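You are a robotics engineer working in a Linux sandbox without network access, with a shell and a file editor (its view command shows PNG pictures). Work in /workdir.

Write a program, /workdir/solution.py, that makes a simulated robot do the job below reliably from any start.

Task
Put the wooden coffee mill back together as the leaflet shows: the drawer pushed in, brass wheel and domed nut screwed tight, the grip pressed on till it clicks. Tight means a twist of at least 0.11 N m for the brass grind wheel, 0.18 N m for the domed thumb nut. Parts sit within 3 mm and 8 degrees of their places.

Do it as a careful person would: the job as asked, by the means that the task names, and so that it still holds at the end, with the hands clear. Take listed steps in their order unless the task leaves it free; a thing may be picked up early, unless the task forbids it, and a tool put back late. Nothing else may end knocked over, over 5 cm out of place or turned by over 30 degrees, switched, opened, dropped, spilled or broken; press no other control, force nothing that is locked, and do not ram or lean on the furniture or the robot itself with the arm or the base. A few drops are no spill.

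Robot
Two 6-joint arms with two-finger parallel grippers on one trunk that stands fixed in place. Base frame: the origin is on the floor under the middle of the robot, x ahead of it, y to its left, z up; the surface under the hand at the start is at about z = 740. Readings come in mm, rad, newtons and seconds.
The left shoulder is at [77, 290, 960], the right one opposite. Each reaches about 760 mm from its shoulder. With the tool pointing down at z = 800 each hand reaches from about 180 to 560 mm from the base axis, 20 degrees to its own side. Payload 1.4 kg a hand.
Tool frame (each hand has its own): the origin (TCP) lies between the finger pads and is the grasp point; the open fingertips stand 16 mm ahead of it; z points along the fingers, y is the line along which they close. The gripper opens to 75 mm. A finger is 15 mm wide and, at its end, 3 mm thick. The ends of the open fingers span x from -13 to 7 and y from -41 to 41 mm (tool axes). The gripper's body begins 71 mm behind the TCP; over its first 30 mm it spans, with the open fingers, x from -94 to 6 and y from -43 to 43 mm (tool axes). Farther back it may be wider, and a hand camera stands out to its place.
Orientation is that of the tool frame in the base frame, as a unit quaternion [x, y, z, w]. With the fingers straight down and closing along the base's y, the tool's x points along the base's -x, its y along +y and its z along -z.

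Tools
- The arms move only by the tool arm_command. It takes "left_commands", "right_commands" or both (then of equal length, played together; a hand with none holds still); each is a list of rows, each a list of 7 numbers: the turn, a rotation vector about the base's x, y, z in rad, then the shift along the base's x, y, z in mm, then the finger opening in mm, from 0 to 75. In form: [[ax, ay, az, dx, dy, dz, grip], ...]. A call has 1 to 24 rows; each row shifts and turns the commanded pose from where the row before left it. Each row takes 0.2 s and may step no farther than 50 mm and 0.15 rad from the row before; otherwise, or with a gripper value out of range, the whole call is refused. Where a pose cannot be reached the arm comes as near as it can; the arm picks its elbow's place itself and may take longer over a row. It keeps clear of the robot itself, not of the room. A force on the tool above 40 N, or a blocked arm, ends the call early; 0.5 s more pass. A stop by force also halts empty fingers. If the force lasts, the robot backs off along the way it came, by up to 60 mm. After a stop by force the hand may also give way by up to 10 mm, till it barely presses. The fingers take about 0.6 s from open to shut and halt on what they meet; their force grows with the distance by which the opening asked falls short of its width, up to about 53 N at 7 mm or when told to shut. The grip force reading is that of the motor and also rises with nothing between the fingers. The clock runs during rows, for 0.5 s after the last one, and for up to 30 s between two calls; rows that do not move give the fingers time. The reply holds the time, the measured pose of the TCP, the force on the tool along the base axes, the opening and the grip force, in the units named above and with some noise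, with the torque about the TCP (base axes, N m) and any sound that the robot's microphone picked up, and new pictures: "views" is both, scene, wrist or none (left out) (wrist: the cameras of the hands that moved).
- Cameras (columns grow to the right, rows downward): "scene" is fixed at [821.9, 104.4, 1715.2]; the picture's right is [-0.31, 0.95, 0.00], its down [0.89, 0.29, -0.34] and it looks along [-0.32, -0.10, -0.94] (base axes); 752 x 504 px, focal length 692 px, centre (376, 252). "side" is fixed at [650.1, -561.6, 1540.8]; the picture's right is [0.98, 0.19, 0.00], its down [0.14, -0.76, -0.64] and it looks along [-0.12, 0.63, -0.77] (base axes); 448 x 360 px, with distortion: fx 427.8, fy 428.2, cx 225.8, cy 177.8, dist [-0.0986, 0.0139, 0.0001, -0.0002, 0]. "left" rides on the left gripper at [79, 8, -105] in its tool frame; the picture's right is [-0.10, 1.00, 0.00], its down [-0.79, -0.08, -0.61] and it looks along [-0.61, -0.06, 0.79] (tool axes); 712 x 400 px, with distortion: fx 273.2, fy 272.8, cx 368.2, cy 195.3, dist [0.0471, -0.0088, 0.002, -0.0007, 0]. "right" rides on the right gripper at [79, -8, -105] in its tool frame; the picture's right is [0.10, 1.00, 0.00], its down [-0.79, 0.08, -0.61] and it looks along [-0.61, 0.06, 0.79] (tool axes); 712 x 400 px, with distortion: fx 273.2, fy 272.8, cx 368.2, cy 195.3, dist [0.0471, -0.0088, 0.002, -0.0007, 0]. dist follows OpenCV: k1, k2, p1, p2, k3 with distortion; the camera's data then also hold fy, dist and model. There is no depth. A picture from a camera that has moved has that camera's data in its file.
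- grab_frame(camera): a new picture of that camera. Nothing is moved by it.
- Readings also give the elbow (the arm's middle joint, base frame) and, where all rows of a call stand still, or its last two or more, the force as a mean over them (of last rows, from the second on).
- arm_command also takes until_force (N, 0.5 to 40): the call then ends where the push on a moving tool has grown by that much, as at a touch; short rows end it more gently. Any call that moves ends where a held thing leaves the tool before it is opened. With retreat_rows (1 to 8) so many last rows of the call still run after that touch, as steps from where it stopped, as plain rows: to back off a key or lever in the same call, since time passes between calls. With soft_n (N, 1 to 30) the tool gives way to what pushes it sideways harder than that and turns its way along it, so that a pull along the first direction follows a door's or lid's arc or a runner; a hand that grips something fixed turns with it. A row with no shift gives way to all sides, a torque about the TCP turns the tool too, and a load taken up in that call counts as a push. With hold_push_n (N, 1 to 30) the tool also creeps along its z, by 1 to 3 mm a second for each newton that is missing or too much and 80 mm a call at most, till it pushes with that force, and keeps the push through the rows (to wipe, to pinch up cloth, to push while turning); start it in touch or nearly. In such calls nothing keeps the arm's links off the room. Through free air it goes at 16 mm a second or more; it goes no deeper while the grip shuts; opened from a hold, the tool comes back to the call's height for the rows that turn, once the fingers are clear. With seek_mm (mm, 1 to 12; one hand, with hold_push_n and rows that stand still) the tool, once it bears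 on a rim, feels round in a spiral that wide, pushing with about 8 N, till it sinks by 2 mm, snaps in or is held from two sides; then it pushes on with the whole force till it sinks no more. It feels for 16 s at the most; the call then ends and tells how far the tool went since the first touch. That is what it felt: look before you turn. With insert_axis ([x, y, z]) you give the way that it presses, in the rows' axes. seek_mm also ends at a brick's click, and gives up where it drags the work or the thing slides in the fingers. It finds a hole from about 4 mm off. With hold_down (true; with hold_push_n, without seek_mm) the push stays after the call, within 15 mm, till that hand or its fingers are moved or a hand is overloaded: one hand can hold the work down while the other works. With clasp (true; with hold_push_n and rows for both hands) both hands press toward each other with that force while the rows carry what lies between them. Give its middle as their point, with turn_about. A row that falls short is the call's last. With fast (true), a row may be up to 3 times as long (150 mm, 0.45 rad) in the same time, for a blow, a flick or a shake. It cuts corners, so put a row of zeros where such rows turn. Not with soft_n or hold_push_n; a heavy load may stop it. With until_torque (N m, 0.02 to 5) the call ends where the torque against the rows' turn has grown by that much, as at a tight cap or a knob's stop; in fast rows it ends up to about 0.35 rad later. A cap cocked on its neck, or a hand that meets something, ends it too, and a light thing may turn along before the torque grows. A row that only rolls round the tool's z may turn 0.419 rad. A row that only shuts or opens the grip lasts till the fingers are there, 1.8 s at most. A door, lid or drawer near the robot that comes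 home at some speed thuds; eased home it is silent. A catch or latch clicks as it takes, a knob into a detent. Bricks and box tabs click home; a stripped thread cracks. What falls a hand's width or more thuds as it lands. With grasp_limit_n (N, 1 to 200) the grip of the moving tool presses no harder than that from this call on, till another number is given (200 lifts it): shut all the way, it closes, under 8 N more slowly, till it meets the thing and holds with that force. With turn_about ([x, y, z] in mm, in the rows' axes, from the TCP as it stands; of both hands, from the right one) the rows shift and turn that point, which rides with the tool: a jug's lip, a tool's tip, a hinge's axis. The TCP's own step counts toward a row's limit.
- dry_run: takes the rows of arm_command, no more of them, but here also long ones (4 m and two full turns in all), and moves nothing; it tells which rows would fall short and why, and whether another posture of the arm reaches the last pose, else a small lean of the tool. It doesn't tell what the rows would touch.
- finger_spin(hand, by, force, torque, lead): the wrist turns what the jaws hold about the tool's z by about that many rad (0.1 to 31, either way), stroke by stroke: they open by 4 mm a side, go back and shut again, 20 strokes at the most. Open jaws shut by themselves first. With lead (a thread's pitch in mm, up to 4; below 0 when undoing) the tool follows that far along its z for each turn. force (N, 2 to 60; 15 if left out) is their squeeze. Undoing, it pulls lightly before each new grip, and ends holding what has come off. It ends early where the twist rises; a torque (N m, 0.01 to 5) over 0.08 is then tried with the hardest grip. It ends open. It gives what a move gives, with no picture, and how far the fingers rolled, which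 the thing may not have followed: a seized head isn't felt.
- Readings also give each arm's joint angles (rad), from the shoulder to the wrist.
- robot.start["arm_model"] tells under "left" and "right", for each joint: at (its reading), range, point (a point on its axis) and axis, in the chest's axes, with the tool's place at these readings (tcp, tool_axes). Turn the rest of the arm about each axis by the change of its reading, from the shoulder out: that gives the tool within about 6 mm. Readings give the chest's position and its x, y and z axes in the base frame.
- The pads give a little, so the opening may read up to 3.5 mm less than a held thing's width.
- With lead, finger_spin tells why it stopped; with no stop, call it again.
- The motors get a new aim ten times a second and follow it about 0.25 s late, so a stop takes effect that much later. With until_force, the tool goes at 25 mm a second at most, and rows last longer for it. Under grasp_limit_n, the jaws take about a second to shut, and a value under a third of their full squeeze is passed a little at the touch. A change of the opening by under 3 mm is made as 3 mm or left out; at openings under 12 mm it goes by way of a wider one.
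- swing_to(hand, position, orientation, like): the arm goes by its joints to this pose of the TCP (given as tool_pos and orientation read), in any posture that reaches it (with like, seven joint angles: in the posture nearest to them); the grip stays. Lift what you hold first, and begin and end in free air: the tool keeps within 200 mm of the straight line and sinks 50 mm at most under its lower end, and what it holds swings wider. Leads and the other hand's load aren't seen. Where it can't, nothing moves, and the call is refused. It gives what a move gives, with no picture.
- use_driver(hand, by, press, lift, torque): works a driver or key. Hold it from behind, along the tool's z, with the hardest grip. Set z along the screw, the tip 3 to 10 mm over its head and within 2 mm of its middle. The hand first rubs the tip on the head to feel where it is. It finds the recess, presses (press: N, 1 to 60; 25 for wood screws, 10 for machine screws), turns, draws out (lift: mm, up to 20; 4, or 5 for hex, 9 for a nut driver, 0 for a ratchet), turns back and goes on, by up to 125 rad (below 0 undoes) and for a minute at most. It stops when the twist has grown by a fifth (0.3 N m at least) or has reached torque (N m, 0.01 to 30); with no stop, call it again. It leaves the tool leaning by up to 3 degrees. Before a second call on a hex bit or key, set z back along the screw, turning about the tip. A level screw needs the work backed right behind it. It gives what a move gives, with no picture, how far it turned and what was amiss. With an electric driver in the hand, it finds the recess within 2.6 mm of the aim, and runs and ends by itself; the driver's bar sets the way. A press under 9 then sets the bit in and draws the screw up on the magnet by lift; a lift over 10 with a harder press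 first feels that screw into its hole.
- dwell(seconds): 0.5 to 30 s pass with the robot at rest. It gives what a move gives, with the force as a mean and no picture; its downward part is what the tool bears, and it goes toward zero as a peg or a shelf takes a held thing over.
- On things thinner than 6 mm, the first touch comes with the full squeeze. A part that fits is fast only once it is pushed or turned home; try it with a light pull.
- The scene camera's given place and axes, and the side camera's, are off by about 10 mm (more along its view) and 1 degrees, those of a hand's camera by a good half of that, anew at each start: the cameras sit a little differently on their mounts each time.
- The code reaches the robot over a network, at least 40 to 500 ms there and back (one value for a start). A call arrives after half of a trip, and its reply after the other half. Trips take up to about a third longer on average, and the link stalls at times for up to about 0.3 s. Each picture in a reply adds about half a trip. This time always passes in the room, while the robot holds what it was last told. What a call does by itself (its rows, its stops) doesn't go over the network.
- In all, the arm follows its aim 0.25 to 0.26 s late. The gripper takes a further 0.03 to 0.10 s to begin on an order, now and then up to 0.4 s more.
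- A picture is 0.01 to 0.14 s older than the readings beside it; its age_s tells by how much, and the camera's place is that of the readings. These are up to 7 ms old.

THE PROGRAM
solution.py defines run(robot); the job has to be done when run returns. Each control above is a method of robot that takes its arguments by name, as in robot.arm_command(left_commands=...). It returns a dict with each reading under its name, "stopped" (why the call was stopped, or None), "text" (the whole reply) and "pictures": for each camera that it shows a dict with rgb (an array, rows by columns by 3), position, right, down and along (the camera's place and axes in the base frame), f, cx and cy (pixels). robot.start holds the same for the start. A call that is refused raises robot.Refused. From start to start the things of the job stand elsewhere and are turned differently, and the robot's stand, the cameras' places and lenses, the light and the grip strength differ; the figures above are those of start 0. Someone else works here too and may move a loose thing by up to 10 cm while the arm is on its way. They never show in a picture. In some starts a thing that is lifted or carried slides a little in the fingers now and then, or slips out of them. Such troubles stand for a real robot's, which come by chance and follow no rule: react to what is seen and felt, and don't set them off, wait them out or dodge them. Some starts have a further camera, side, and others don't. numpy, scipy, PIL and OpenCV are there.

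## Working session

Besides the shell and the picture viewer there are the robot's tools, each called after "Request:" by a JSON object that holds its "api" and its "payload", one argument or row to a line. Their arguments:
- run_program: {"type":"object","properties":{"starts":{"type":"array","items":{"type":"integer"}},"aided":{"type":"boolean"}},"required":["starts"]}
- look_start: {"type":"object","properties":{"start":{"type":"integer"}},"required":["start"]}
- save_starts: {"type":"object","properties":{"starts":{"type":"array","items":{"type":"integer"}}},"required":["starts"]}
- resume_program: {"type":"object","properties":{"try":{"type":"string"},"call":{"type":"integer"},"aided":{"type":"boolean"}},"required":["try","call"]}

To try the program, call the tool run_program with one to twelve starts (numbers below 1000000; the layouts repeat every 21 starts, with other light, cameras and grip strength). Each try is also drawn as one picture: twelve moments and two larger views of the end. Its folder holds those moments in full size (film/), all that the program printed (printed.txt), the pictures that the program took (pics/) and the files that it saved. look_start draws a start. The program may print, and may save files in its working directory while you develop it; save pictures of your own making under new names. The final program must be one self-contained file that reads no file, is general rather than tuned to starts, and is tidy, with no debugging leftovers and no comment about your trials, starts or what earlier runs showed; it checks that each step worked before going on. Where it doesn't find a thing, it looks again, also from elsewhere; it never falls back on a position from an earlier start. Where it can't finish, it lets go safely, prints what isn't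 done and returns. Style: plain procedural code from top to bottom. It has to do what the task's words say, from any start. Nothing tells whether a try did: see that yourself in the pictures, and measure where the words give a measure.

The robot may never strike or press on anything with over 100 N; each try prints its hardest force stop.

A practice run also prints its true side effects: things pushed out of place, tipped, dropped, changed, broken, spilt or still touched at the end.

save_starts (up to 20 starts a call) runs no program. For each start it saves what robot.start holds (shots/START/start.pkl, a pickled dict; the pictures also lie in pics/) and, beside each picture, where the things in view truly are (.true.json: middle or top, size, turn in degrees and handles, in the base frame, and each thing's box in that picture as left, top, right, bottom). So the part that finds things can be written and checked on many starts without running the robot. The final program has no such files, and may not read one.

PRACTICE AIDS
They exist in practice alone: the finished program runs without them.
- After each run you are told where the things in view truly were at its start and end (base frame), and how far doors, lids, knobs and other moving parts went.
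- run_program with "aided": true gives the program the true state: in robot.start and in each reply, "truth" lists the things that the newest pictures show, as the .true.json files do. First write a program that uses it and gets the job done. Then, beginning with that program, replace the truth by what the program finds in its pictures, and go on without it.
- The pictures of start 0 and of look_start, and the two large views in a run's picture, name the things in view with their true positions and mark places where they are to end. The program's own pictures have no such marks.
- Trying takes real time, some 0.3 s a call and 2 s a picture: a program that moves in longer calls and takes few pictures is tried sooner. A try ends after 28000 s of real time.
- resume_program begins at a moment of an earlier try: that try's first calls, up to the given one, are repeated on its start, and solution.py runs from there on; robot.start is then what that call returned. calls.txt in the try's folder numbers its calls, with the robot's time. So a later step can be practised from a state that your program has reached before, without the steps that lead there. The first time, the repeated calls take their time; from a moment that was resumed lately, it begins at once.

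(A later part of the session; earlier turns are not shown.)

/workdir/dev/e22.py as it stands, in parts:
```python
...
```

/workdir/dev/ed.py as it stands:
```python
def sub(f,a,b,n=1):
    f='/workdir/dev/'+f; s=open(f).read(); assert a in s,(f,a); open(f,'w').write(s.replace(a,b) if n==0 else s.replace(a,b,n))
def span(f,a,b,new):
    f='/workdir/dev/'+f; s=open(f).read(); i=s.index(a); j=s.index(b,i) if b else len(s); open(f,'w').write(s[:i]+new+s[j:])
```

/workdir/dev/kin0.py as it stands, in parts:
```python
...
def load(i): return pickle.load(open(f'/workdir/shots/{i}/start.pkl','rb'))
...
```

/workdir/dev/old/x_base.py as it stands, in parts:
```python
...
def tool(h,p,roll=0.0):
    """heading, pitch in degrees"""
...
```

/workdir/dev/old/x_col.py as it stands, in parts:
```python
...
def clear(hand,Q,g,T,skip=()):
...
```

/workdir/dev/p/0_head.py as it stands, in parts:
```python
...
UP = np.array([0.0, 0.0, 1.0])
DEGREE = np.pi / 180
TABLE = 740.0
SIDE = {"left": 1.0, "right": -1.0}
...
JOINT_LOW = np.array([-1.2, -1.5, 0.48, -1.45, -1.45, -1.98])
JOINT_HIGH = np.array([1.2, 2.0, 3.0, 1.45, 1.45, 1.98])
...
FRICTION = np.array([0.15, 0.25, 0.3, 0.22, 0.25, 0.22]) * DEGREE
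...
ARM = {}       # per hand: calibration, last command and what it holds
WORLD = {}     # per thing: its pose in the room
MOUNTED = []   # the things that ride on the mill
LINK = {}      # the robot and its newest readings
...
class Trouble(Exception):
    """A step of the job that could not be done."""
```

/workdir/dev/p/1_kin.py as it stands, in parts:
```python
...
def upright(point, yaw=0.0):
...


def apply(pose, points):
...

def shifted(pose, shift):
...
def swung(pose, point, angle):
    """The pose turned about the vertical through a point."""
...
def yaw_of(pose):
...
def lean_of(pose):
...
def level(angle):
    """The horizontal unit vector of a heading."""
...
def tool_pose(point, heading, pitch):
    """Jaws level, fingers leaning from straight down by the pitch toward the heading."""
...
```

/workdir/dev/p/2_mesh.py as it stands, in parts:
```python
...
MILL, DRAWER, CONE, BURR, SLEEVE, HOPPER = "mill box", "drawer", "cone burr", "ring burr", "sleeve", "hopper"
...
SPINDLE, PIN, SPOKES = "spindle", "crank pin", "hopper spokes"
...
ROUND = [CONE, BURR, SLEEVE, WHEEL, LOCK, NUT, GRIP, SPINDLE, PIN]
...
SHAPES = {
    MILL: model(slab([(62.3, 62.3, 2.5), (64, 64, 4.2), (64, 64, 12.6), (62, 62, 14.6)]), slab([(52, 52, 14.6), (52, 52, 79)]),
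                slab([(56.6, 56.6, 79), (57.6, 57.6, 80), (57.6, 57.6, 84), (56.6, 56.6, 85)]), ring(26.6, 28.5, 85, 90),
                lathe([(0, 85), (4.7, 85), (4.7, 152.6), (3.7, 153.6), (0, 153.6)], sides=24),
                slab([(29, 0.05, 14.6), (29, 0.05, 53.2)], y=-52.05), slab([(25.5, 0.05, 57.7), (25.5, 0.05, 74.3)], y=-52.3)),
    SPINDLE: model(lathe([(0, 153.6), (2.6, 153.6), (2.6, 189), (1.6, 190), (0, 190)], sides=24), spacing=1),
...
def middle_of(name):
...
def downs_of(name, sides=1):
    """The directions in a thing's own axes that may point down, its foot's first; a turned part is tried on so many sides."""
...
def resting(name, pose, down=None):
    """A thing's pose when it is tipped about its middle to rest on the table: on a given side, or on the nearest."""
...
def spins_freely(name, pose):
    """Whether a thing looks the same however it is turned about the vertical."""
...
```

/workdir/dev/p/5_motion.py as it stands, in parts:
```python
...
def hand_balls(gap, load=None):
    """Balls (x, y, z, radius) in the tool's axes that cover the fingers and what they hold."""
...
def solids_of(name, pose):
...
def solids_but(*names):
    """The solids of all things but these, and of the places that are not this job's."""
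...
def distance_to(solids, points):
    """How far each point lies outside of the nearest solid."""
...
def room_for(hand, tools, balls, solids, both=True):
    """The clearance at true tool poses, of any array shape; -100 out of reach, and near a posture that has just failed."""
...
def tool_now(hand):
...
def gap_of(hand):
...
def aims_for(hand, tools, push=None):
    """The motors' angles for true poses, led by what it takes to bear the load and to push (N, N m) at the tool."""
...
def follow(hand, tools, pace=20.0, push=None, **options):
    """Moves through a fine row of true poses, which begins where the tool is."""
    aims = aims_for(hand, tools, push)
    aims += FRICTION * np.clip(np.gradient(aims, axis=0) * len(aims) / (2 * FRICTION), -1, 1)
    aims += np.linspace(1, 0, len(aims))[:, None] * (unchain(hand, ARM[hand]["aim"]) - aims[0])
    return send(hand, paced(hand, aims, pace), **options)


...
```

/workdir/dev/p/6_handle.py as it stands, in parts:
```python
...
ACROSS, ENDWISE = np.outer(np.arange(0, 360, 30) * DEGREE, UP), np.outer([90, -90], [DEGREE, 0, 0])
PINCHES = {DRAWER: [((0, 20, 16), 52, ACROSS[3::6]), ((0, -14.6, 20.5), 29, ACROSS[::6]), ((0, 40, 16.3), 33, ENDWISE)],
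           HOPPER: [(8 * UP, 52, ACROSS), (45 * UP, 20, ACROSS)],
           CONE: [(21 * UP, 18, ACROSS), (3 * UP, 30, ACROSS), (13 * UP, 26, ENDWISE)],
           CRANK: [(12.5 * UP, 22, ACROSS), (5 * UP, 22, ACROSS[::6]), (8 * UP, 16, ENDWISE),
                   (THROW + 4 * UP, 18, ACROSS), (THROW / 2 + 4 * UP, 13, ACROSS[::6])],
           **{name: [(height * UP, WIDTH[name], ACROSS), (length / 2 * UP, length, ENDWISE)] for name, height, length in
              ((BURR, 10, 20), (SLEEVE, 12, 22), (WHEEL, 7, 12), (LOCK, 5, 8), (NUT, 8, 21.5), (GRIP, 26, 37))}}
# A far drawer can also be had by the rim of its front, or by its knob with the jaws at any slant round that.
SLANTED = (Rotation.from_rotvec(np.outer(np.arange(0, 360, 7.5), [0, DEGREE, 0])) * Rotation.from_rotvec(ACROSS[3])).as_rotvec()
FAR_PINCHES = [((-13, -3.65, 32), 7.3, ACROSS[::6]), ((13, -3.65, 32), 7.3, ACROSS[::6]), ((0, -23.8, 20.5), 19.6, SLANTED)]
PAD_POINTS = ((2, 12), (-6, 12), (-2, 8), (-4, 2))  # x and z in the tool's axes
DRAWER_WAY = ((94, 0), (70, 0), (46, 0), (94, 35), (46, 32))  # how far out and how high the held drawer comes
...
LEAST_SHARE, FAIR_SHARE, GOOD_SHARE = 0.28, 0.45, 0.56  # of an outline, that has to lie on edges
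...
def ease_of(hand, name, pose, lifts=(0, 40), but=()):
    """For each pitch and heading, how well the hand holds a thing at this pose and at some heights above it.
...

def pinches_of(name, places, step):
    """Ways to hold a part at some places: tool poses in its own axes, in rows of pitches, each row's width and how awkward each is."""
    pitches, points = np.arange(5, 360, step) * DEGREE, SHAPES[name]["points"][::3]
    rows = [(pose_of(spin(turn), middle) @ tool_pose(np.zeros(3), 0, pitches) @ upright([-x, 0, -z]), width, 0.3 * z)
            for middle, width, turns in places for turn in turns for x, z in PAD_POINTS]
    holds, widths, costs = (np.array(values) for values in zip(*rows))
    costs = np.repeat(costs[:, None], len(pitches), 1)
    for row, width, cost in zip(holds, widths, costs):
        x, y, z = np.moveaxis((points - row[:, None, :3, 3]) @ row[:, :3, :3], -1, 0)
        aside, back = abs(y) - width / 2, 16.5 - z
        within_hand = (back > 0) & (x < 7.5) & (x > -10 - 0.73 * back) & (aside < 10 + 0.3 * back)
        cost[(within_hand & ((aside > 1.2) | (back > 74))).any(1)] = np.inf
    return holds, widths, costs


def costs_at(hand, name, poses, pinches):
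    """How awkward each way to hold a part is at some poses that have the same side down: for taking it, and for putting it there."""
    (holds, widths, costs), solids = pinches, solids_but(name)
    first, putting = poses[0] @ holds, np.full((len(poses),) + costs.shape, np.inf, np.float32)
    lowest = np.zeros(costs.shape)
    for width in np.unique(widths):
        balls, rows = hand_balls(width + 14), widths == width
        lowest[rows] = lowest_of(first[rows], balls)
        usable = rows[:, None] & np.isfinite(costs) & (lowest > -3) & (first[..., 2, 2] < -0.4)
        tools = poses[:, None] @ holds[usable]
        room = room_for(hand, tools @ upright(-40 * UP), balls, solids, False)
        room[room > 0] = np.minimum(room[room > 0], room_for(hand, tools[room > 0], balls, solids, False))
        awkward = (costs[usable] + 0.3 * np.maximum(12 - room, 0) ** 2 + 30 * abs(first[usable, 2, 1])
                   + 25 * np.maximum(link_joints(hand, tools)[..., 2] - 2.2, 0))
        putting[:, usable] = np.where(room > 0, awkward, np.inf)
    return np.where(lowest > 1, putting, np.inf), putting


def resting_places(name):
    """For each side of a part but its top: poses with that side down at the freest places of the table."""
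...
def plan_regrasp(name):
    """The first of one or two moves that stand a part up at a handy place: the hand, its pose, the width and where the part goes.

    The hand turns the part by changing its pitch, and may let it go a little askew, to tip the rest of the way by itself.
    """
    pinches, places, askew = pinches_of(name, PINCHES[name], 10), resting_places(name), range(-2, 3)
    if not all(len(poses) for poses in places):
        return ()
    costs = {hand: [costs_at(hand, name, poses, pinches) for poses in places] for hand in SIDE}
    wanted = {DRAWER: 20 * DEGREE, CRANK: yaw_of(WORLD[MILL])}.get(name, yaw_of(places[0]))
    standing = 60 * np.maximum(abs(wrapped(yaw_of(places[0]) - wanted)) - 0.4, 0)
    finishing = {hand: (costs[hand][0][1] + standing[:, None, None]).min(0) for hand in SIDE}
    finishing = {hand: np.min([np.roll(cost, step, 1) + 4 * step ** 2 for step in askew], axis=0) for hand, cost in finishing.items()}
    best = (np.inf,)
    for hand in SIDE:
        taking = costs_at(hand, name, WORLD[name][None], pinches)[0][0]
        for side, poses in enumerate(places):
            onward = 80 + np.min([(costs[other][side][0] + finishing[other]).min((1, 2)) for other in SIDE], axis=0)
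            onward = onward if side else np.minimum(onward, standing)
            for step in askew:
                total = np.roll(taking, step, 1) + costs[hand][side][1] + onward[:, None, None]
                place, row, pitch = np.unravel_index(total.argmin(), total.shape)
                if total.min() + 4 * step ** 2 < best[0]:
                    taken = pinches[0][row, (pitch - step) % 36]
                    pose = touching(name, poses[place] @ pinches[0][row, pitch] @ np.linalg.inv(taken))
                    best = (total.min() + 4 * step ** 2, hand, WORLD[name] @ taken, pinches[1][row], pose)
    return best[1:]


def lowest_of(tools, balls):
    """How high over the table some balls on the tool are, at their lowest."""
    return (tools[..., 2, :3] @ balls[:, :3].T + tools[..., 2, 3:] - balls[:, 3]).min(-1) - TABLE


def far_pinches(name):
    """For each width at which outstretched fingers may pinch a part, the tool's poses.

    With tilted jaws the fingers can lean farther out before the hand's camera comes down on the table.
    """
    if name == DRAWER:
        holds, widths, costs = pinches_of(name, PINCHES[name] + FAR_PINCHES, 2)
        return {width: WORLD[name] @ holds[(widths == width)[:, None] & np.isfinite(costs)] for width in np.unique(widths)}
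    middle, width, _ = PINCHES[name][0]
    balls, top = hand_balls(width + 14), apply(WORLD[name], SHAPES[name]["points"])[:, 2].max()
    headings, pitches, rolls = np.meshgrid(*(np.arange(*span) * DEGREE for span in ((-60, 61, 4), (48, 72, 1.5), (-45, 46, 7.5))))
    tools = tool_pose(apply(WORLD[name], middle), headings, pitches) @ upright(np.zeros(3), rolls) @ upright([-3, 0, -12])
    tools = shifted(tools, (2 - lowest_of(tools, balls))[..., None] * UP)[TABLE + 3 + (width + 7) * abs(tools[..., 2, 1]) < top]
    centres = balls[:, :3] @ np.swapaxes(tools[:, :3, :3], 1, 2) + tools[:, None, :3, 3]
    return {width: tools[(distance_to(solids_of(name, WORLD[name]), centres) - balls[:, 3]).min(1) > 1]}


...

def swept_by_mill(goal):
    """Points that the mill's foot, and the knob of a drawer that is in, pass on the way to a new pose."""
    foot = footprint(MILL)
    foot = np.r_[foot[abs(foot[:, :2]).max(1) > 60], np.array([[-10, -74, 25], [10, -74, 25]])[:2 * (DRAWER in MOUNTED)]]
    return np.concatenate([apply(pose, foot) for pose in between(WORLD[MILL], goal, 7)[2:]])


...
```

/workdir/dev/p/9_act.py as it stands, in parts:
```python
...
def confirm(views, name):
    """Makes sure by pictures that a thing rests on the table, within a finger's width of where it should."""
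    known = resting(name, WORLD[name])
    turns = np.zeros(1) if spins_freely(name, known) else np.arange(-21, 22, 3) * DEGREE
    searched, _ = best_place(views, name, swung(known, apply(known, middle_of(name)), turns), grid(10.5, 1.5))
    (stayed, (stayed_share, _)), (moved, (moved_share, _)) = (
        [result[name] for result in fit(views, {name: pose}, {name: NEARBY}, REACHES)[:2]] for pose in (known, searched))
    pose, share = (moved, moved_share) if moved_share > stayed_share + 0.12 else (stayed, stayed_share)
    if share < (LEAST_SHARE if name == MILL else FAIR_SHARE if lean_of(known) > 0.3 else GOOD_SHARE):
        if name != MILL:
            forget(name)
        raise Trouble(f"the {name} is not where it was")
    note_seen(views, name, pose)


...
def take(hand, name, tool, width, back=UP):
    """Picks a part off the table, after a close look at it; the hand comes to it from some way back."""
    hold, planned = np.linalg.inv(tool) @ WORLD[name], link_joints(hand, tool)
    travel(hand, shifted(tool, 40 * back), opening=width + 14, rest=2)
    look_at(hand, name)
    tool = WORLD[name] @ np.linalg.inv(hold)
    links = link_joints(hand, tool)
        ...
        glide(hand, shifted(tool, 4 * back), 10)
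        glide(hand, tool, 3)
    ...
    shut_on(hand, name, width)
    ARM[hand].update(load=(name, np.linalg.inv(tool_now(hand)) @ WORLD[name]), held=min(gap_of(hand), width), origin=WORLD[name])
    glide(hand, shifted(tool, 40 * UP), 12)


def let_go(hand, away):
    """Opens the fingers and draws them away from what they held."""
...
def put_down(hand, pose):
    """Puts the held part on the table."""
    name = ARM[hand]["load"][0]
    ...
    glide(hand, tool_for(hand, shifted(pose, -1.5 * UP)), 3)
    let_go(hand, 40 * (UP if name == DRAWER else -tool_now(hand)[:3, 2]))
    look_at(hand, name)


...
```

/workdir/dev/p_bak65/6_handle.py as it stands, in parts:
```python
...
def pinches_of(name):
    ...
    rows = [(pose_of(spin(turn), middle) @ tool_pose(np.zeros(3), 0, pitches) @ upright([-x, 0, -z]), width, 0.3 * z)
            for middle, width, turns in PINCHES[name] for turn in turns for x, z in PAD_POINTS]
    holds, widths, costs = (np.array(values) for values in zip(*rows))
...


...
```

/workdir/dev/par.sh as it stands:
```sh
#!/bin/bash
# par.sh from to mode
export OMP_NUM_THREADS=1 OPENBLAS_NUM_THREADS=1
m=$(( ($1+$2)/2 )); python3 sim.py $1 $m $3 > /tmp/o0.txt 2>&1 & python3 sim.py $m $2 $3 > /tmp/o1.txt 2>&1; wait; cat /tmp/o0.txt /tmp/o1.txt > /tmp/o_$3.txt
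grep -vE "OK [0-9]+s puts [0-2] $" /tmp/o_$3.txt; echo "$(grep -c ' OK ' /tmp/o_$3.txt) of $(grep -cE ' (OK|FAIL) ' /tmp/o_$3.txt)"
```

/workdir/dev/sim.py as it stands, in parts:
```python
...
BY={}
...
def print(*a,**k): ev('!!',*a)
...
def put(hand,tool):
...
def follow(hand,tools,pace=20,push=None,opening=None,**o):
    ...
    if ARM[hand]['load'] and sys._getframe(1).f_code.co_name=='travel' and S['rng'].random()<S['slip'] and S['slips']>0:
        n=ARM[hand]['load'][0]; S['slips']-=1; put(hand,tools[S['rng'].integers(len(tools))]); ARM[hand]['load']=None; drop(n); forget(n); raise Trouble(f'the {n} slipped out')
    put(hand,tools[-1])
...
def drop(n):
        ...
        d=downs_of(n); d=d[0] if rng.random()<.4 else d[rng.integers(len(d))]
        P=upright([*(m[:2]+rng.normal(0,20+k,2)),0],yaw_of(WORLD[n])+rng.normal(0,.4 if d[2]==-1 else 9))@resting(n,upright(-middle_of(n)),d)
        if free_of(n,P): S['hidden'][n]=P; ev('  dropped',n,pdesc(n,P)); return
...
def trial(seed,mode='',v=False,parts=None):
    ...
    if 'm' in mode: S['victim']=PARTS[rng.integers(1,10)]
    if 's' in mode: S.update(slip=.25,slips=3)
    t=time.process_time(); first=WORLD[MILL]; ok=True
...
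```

View /workdir/v/a.png

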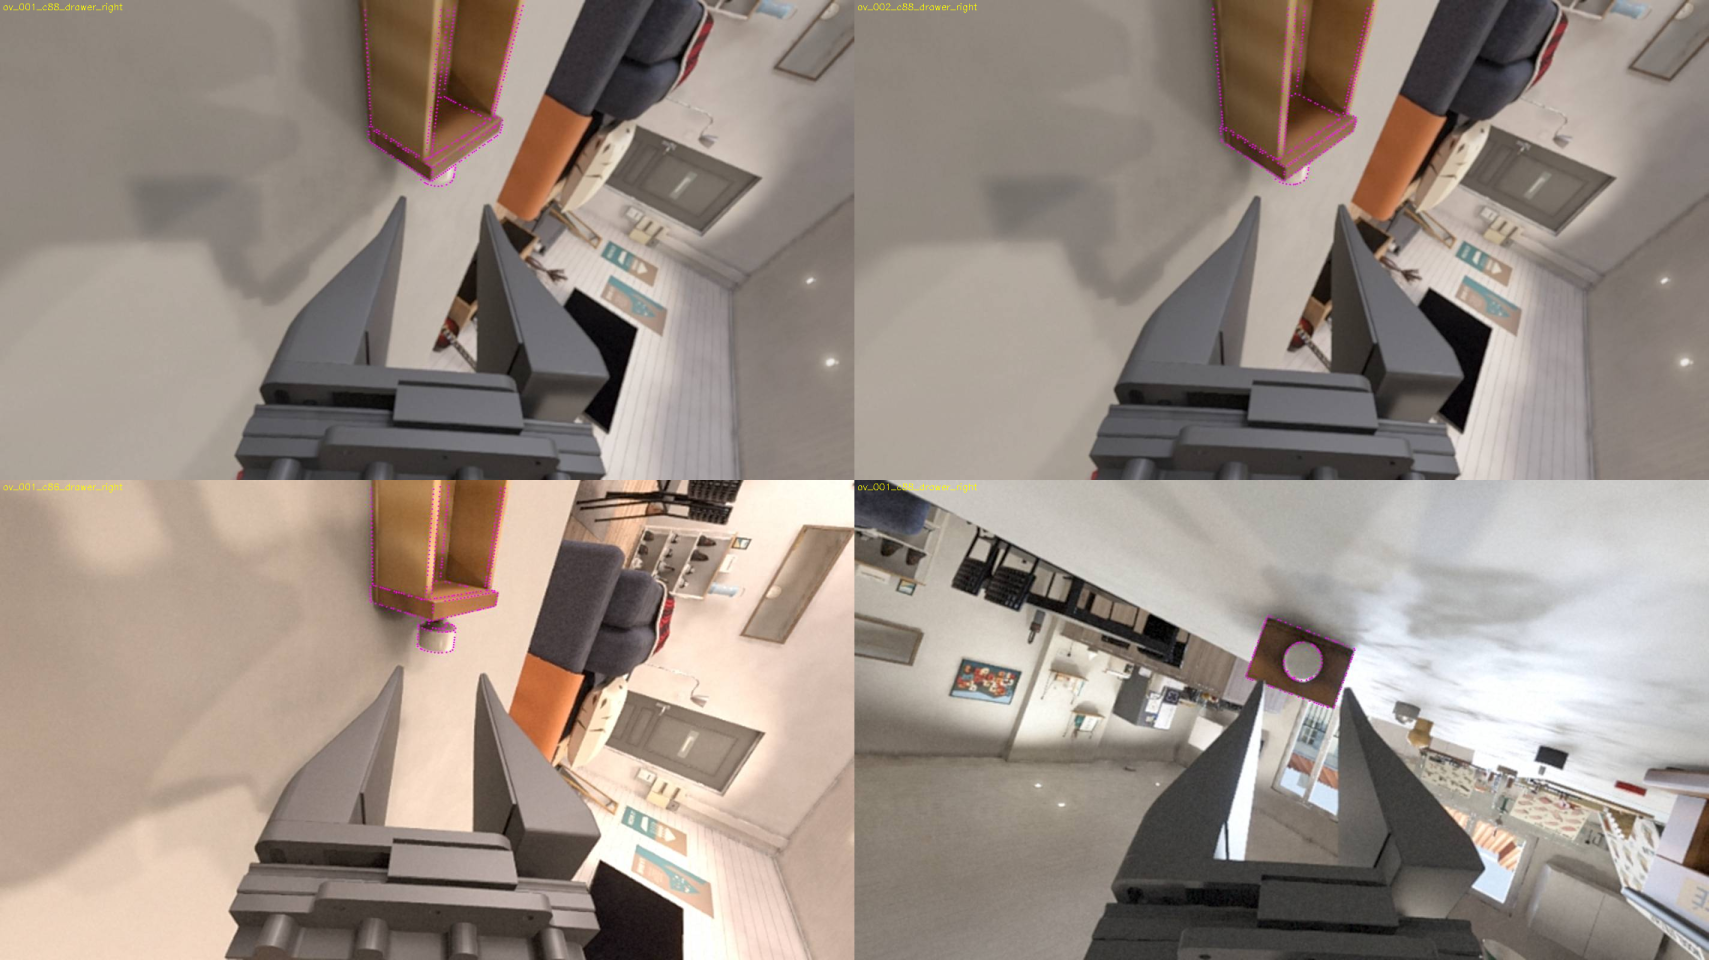

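```bash
cd /workdir/dev; cat > x.py <<'E'
from ed import *
sub('p/9_act.py','FAIR_SHARE if lean_of(known) > 0.3 else GOOD_SHARE','FAIR_SHARE if name == DRAWER or lean_of(known) > 0.3 else GOOD_SHARE')
span('p/6_handle.py','def far_pinches(name):','def swept_by_mill(goal):','''def tilted_pinches(name):
    """Tool poses with tilted jaws round a part: so the fingers can lean farther out before the hand's camera meets the table."""
    middle, width, _ = PINCHES[name][0]
    balls, top = hand_balls(width + 14), apply(WORLD[name], SHAPES[name]["points"])[:, 2].max()
    headings, pitches, rolls = np.meshgrid(*(np.arange(*span) * DEGREE for span in ((-90, 91, 5), (30, 72, 2), (-45, 46, 7.5))))
    tools = tool_pose(apply(WORLD[name], middle), headings, pitches) @ upright(np.zeros(3), rolls) @ upright([-3, 0, -12])
    tools = shifted(tools, (2 - lowest_of(tools, balls))[..., None] * UP)[TABLE + 3 + (width + 7) * abs(tools[..., 2, 1]) < top]
    centres = balls[:, :3] @ np.swapaxes(tools[:, :3, :3], 1, 2) + tools[:, None, :3, 3]
    return width, tools[(distance_to(solids_of(name, WORLD[name]), centres) - balls[:, 3]).min(1) > 1]


def plan_fetch(name):
    """A short move by any pinch that gets a part out of an awkward place: the hand, its pose, the width and where the part goes."""
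    holds, widths, costs = pinches_of(name, PINCHES[name] + FAR_PINCHES * (name == DRAWER), 2)
    pinches = [(width, WORLD[name] @ holds[(widths == width)[:, None] & np.isfinite(costs)]) for width in np.unique(widths)]
    solids, standing, best = solids_but(name), lean_of(WORLD[name]) < 0.3, (-np.inf,)
    shifts = np.multiply.outer([35, 60, 90], level(np.arange(0, 360, 20) * DEGREE)).reshape(-1, 1, 3)
    turns = np.zeros(1) if spins_freely(name, WORLD[name]) else np.arange(-60, 61, 15) * DEGREE
    for hand, (width, tools) in product(SIDE, pinches + [tilted_pinches(name)] * int(name in ROUND)):
        balls = hand_balls(width + 14)
        tools = tools[(lowest_of(tools, balls) > 1.5) & (tools[:, 2, 2] < -0.25)]
        room = np.min([room_for(hand, tools @ upright(back * UP), balls, solids, False) for back in (0, -40)], axis=0)
        merit = 5 * np.minimum(room, 4) + np.minimum(room, 10) - (15 if name == DRAWER else 60) * abs(tools[:, 2, 1])
        for k in [k for k in np.argsort(-merit)[:3] if room[k] > 0.5]:
            moved = shifted(swung(tools[k], tools[k, :3, 3], turns), shifts).reshape(-1, 4, 4)
            poses, spare = moved @ np.linalg.inv(tools[k]) @ WORLD[name], room_for(hand, moved, balls, solids, False)
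            gaps = np.array([distance_to(solids, apply(pose, SHAPES[name]["points"][::9])).min() for pose in poses])
            worths = (merit[k] + 3 * np.minimum(spare, 6) + 0.5 * np.minimum(gaps, 50) - 0.2 * abs(poses[:, 0, 3] - 560)
                      - 30 * abs(yaw_of(poses) - 0.3) * (name == DRAWER and standing))
            for j in [j for j in np.argsort(-worths) if spare[j] > 1 and gaps[j] > 15][:12]:
                worth = worths[j] + 2 * max(ease_of(hand, name, poses[j]).max() if standing else 0, 80)
                if worth > best[0]:
                    best = (worth, hand, tools[k], width, poses[j])
    return best[1:]


''')
E
python3 x.py
python3 - <<'E'
s=open('/workdir/dev/sim.py').read()
s=s.replace("put(hand,tools[S['rng'].integers(len(tools))]);","put(hand,tools[S['rng'].integers(len(tools))*(S['rng'].random()<.7)]);").replace("rng.normal(0,20+k,2)","rng.normal(0,10+.25*(m[2]-TABLE)+k,2)")
open('/workdir/dev/sim.py','w').write(s)
E
export OMP_NUM_THREADS=1; for s in 0 3 13 20; do python3 sim.py $s $((s+1)) vD; done; ./par.sh 300 330 s
```

```text
take drawer (744,-95,-12) right hd 78 p 55 jaw -37 w 19.6 by stand_up elbow 0.68 room 11
  put (728,-183,-12)
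shift [0. 0.] -40
take drawer (728,-182,-11) right hd -11 p 52 w 29 by insert_drawer elbow 0.78 room 19
shift [-29.   1.] 40
0 L0 OK 18s puts 1 
take drawer (736,-76,9) right hd 9 p 63 w 7.3 by stand_up elbow 0.68 room 4
  put (691,-154,9)
shift [  0. -30.] -32
take drawer (691,-157,9) right hd 9 p 43 w 29 by insert_drawer elbow 0.83 room 22
shift [ 1. 30.] 32
3 L3 OK 15s puts 1 
take drawer (747,-69,14) right hd -76 p 60 jaw 60 w 19.6 by stand_up elbow 0.84 room 10
  put (678,-127,14)
take drawer (679,-124,14) right hd 14 p 52 w 29 by insert_drawer elbow 1.17 room 13
13 L13 OK 5s puts 1 
take drawer (741,-49,-32) right hd 58 p 58 jaw -15 w 19.6 by stand_up elbow 0.71 room 10
  put (644,-97,-2)
shift [0. 0.] -8
take drawer (644,-98,-3) right hd -3 p 52 w 29 by insert_drawer elbow 1.40 room 13
20 L20 OK 8s puts 1 
Still running in the background as job /tmp/bash_jobs.1000/ca93212118de (pid 17114).
```

```bash
tail -n +22 /tmp/bash_jobs.1000/ca93212118de/stdout | grep -v " OK .* $" | cut -c1-200; cd /workdir/dev; for s in $(grep FAIL /tmp/o_s.txt | cut -d' ' -f1); do echo "- $s"; uniq /tmp/sim_s_$s.txt | grep  "dropped\|shift\|FAIL" | tail -4 | cut -c1-110; done
```

```text
301 L7 FAIL 162s puts 44 !! Trying again, as the drawer does not come to stand.
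302 L8 FAIL 177s puts 41 !! Trying again, as the drawer does not come to stand.
313 L19 FAIL 76s puts 4 !! Trying again, as there is no free place for the drawer.
323 L8 FAIL 137s puts 39   LIMIT glide let_go right j2 0.01 |   LIMIT travel park right j2 0.01 | !! Trying again, as the drawer does not come to stand.
327 L12 FAIL 21s puts 1 !! Trying again, as no hand can take the drawer as it lies.
25 of 30
- 301
  dropped drawer (586,-29,95 lean 176)
  dropped drawer (648,-118,136 lean 90)
  dropped drawer (622,-50,29 lean 90)
FAILED drawer the drawer does not come to stand
- 302
shift [0. 0.] -32
  dropped drawer (586,-163,-52 lean 90)
  dropped drawer (651,-177,58 lean 176)
FAILED drawer the drawer does not come to stand
- 313
shift [0. 0.] -40
  dropped drawer (554,-76,119 lean 90)
FAILED drawer there is no free place for the drawer
- 323
  dropped drawer (707,-159,-113 lean 90)
  dropped drawer (613,-145,-118)
  dropped drawer (661,-154,-179 lean 176)
FAILED drawer the drawer does not come to stand
- 327
  dropped drawer (714,-100,-44 lean 176)
FAILED drawer no hand can take the drawer as it lies
```

```bash
cd /workdir/dev; uniq /tmp/sim_s_313.txt | head -20 | cut -c1-110; cat > t83.py <<'E'
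from sim import *
import sim,builtins
for seed in (301,302):
    trial(seed,'',parts=[]) if 0 else None
    rng=np.random.default_rng(seed); c=pickle.load(open(BY[seed%21][0],'rb')); ARM.clear(); ARM.update(c['ARM']); WORLD.clear(); WORLD.update(c['WORLD']); MOUNTED[:]=[SPINDLE]; LINK.update(reading=c['reading'])
    for h in SIDE: ARM[h]['avoid']=np.inf
    for d in downs_of(DRAWER)[1:]:
        out=[]
        for yaw in range(0,360,60):
            WORLD[DRAWER]=upright([660,-190,0],yaw*DEGREE)@resting(DRAWER,upright(-middle_of(DRAWER)),d)
            pl=resting_places(DRAWER); r=plan_regrasp(DRAWER); out.append('%.0f'%np.degrees(lean_of(r[3])) if r else '-')
        builtins.print(seed,d,[len(p) for p in pl],out)
E
python3 t83.py
```

```text
take cone burr (574,-43,-0) right hd 60 p 58 w 18 by move_aside elbow 1.64 room 6
  put (660,-40,-5)
shift [0. 0.] -40
take drawer (634,-178,-26) right hd -26 p 34 w 29 by insert_drawer elbow 1.16 room 25
  dropped drawer (554,-76,119 lean 90)
!! Trying again, as the drawer slipped out.
take drawer (554,-76,119 lean 90) right hd 29 p 19 w 33.0 by stand_up elbow 1.10 room 4
  put (535,-183,59 lean 90)
take drawer (534,-183,59 lean 90) left hd -31 p 55 w 33 by stand_up elbow 1.11 room 4
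  put (440,320,60 lean 90)
take drawer (441,319,60 lean 90) left hd -120 p 45 w 29 by stand_up elbow 1.96 room 19
  put (440,321,80 lean 20)
!! Trying again, as there is no free place for the drawer.
FAILED drawer there is no free place for the drawer
301 [1. 0. 0.] [161, 165, 163, 180] ['-', '-', '-', '-', '-', '-']
301 [-1.  0.  0.] [161, 165, 163, 180] ['-', '-', '-', '-', '-', '-']
301 [0. 1. 0.] [161, 165, 163, 180] ['-', '-', '-', '-', '-', '-']
301 [0.  0.1 1. ] [161, 165, 163, 180] ['-', '-', '-', '-', '-', '-']
302 [1. 0. 0.] [137, 145, 146, 178] ['-', '-', '-', '-', '-', '90']
302 [-1.  0.  0.] [137, 145, 146, 178] ['-', '-', '-', '-', '-', '-']
302 [0. 1. 0.] [137, 145, 146, 178] ['-', '-', '-', '-', '-', '-']
302 [0.  0.1 1. ] [137, 145, 146, 178] ['-', '-', '-', '-', '-', '-']
```

```bash
cd /workdir/dev; cat > x.py <<'E'
from ed import *
span('p/6_handle.py','# A far drawer can also','PAD_POINTS = ','')
sub('p/6_handle.py','''PINCHES = {DRAWER: [((0, 20, 16), 52, ACROSS[3::6]), ((0, -14.6, 20.5), 29, ACROSS[::6]), ((0, 40, 16.3), 33, ENDWISE)],
''','''SLANTED = (Rotation.from_rotvec(np.outer(np.arange(0, 360, 10), [0, DEGREE, 0])) * Rotation.from_rotvec(ACROSS[3])).as_rotvec()
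PINCHES = {DRAWER: [((0, 20, 16), 52, ACROSS[3::6]), ((0, -14.6, 20.5), 29, ACROSS[::6]), ((0, 40, 16.3), 33, ENDWISE),
                    ((-13, -3.65, 32), 7.3, ACROSS[::6]), ((13, -3.65, 32), 7.3, ACROSS[::6]), ((0, -23.8, 20.5), 19.6, SLANTED)],
''')
sub('p/6_handle.py','def pinches_of(name, places, step):\n    """Ways to hold a part at some places: tool poses in its own axes, in rows of pitches, each row\'s width and how awkward each is."""','def pinches_of(name, step):\n    """All ways to hold a part: tool poses in its own axes, in rows of pitches, each row\'s width and how awkward each way is."""')
sub('p/6_handle.py','in places for turn in turns','in PINCHES[name] for turn in turns')
sub('p/6_handle.py','pinches_of(name, PINCHES[name], 10)','pinches_of(name, 10)')
sub('p/6_handle.py','pinches_of(name, PINCHES[name] + FAR_PINCHES * (name == DRAWER), 2)','pinches_of(name, 2)')
sub('p/6_handle.py','''- 0.4, 0)
    finishing''','''- 0.4, 0) + 2 * np.maximum(places[0][:, 1, 3] + 50, 0) * (name == DRAWER)
    finishing''')
E
python3 x.py; sed -i "s/out.append('%.0f'%np.degrees(lean_of(r\[3\])) if r else '-')/out.append(r[0][0]+'%.0f '%r[2]+pdesc(DRAWER,r[3]) if r else '-')/; s/range(0,360,60)/range(0,360,90)/; s/in (301,302)/in (int(sys.argv[1]),)/" t83.py; export OMP_NUM_THREADS=1; time (python3 t83.py 301 & python3 t83.py 302; wait)
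```

```text
302 [1. 0. 0.] [137, 145, 146, 178] ['r20 (640,-240,20 lean 90)', 'r33 (640,-41,140 lean 90)', 'r20 (640,-160,-0)', 'r20 (640,-160,20)']
302 [-1.  0.  0.] [137, 145, 146, 178] ['r20 (640,-160,140 lean 90)', 'r33 (640,-240,60 lean 90)', 'r20 (642,-171,-88 lean 88)', 'r20 (635,-234,110 lean 88)']
302 [0. 1. 0.] [137, 145, 146, 178] ['r20 (646,-119,12 lean 6)', 'r20 (640,-160,-0)', 'r20 (640,-160,120 lean 90)', 'r20 (640,-240,0 lean 90)']
302 [0.  0.1 1. ] [137, 145, 146, 178] ['-', 'r20 (640,-240,0 lean 90)', 'r20 (635,-234,173 lean 98)', '-']
301 [1. 0. 0.] [161, 165, 163, 180] ['r20 (640,-240,20 lean 90)', 'r33 (520,-200,170 lean 90)', 'r20 (640,-80,-0)', 'r20 (640,-80,0)']
301 [-1.  0.  0.] [161, 165, 163, 180] ['r20 (644,-84,-46 lean 8)', '-', 'r20 (640,-245,-94 lean 90)', 'r20 (515,-194,110 lean 88)']
301 [0. 1. 0.] [161, 165, 163, 180] ['r20 (646,-79,12 lean 6)', 'r20 (640,-80,-0)', 'r20 (520,-200,-20)', 'r20 (520,-200,160 lean 90)']
301 [0.  0.1 1. ] [161, 165, 163, 180] ['r20 (519,-208,48 lean 96)', 'r20 (520,-200,0 lean 90)', 'r20 (516,-193,175 lean 99)', '-']
real	4m37.495s
user	7m54.296s
sys	0m53.000s
```

```bash
cd /workdir/dev; sed -i "s/S.update(slip=.25,slips=3)/S.update(slip=.25,slips=3) if 'D' not in mode else S.update(slip=.8,slips=1)/" sim.py; timeout 570 ./par.sh 400 424 sD | cut -c1-200
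```

```text
(no output)
```

```bash
cat /tmp/o0.txt /tmp/o1.txt | cut -c1-200; pgrep -f sim.py
```

```text
400 L1 OK 11s puts 0 
401 L2 OK 3s puts 0 
402 L3 FAIL 162s puts 0 !! Trying again, as no hand can take the drawer as it lies.
403 L4 OK 97s puts 4 
404 L5 OK 16s puts 0 
405 L6 OK 28s puts 1   LIMIT glide let_go right j2 0.01 |   LIMIT travel park right j2 0.01
406 L7 OK 33s puts 1 
407 L8 OK 60s puts 3 
412 L13 OK 45s puts 2 
413 L14 OK 10s puts 0 
414 L15 OK 50s puts 2 
415 L16 OK 2s puts 0 
416 L17 OK 42s puts 2 
417 L18 OK 47s puts 2 
418 L19 OK 48s puts 3 
419 L20 OK 27s puts 1 
420 L0 OK 73s puts 3 
421 L1 OK 72s puts 3 
422 L2 OK 51s puts 2 
423 L3 OK 59s puts 2 
```

```bash
cd /workdir/dev; cat > x.py <<'E'
from ed import *
sub('p/6_handle.py','''        room = room_for(hand, tools @ upright(-40 * UP), balls, solids, False)
        room[room > 0] = np.minimum(room[room > 0], room_for(hand, tools[room > 0], balls, solids, False))
''','''        room = room_to_pinch(hand, tools, balls, solids)
''')
span('p/6_handle.py','def lowest_of(tools, balls):','def tilted_pinches(','')
sub('p/6_handle.py','def costs_at(hand, name, poses, pinches):','''def lowest_of(tools, balls):
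    """How high over the table some balls on the tool are, at their lowest."""
    return (tools[..., 2, :3] @ balls[:, :3].T + tools[..., 2, 3:] - balls[:, 3]).min(-1) - TABLE


def room_to_pinch(hand, tools, balls, solids):
    """The least clearance at tool poses, on the way to them along the fingers, and on the way up from them."""
    room = room_for(hand, tools @ upright(-40 * UP), balls, solids, False)
    for lift in (0, 40):
        room[room > 0] = np.minimum(room[room > 0], room_for(hand, shifted(tools[room > 0], lift * UP), balls, solids, False))
    return room


def costs_at(hand, name, poses, pinches):''')
sub('p/6_handle.py','''        room = np.min([room_for(hand, tools @ upright(back * UP), balls, solids, False) for back in (0, -40)], axis=0)
''','''        room = room_to_pinch(hand, tools, balls, solids)
''')
sub('p/6_handle.py','@ WORLD[name], room_for(hand, moved, balls, solids, False)','@ WORLD[name], room_to_pinch(hand, moved, balls, solids)')
sub('p/9_act.py','''    ARM[hand].update(load=(name, np.linalg.inv(tool_now(hand)) @ WORLD[name]), held=min(gap_of(hand), width), origin=WORLD[name])
''','''    ARM[hand].update(load=(name, np.linalg.inv(tool_now(hand)) @ WORLD[name]), held=min(gap_of(hand), width),
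                     origin=WORLD[name], back=back @ tool[:3, :3])
''')
sub('p/9_act.py','''    """Puts the held part on the table."""''','''    """Puts the held part on the table; the fingers leave it the way they came."""''')
sub('p/9_act.py','let_go(hand, 40 * (UP if name == DRAWER else -tool_now(hand)[:3, 2]))','let_go(hand, 40 * tool_now(hand)[:3, :3] @ ARM[hand]["back"])')
sub('p/5_motion.py','''    aims = aims_for(hand, tools, push)
    aims += FRICTION''','''    aims = aims_for(hand, tools, push)
    if abs(aims - np.clip(aims, JOINT_LOW, JOINT_HIGH)).max() > 0.3:
        raise Trouble(f"the {hand} arm does not reach that far")
    aims += FRICTION''')
E
python3 x.py; awk 'length>135{print FILENAME": "FNR}' p/*.py; export OMP_NUM_THREADS=1; ./par.sh 0 22 D;  awk '{printf "%s:%s ",$2,$6}' /tmp/o_D.txt; ./mk.sh p/*.py h.py e22.py; cp -r p p_bak72
```

```text
p/6_handle.py: 254
22 of 22
L0:1 L1:0 L2:0 L3:1 L4:0 L5:0 L6:0 L7:0 L8:1 L9:0 L10:0 L11:0 L12:0 L13:1 L14:0 L15:0 L16:0 L17:0 L18:1 L19:1 L20:1 L0:1 built
```

```bash
cd /workdir/dev; awk 'length>135{print FILENAME": "FNR": "length}' p/*.py; sed -n 235,275p p/6_handle.py; cat mk.sh; wc -l p/*.py
```

```text
p/6_handle.py: 254: 145
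    for _ in range(10):
        chosen.append(spots[merit.argmax()])
        merit -= 0.5 * np.maximum(90 - np.linalg.norm(spots - chosen[-1], axis=1), 0)
    turned = upright(np.array(chosen)[:, None], np.arange(0, 360, 20) * DEGREE).reshape(-1, 4, 4)
    places = [turned @ resting(name, upright(-middle_of(name)), down) for down in downs_of(name, 4) if down[2] < 0.9]
    points = SHAPES[name]["points"][::7]
    return [poses[[distance_to(solids_but(name), apply(pose, points)).min() > 12 for pose in poses]] for poses in places]


def plan_regrasp(name):
    """The first of one or two moves that stand a part up at a handy place: the hand, its pose, the width and where the part goes.

    The hand turns the part by changing its pitch, and may let it go a little askew, to tip the rest of the way by itself.
    """
    pinches, places, askew = pinches_of(name, 10), resting_places(name), range(-2, 3)
    if not all(len(poses) for poses in places):
        return ()
    costs = {hand: [costs_at(hand, name, poses, pinches) for poses in places] for hand in SIDE}
    wanted = {DRAWER: 20 * DEGREE, CRANK: yaw_of(WORLD[MILL])}.get(name, yaw_of(places[0]))
    standing = 60 * np.maximum(abs(wrapped(yaw_of(places[0]) - wanted)) - 0.4, 0) + 2 * np.maximum(places[0][:, 1, 3] + 50, 0) * (name == DRAWER)
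    finishing = {hand: (costs[hand][0][1] + standing[:, None, None]).min(0) for hand in SIDE}
    finishing = {hand: np.min([np.roll(cost, step, 1) + 4 * step ** 2 for step in askew], axis=0) for hand, cost in finishing.items()}
    best = (np.inf,)
    for hand in SIDE:
        taking = costs_at(hand, name, WORLD[name][None], pinches)[0][0]
        for side, poses in enumerate(places):
            onward = 80 + np.min([(costs[other][side][0] + finishing[other]).min((1, 2)) for other in SIDE], axis=0)
            onward = onward if side else np.minimum(onward, standing)
            for step in askew:
                total = np.roll(taking, step, 1) + costs[hand][side][1] + onward[:, None, None]
                place, row, pitch = np.unravel_index(total.argmin(), total.shape)
                if total.min() + 4 * step ** 2 < best[0]:
                    taken = pinches[0][row, (pitch - step) % 36]
                    pose = touching(name, poses[place] @ pinches[0][row, pitch] @ np.linalg.inv(taken))
                    best = (total.min() + 4 * step ** 2, hand, WORLD[name] @ taken, pinches[1][row], pose)
    return best[1:]


def tilted_pinches(name):
    """Tool poses with tilted jaws round a part: so the fingers can lean farther out before the hand's camera meets the table."""
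    middle, width, _ = PINCHES[name][0]
#!/bin/bash
cd /workdir/dev; cat "$@" > ../solution.py; python3 -m py_compile ../solution.py && echo built
    47 p/0_head.py
   156 p/1_kin.py
   168 p/2_mesh.py
   239 p/3_vision.py
   128 p/4_calib.py
   277 p/5_motion.py
   402 p/6_handle.py
   147 p/7_find.py
   132 p/8_survey.py
   478 p/9_act.py
   104 p/A_job.py
  2278 total
```

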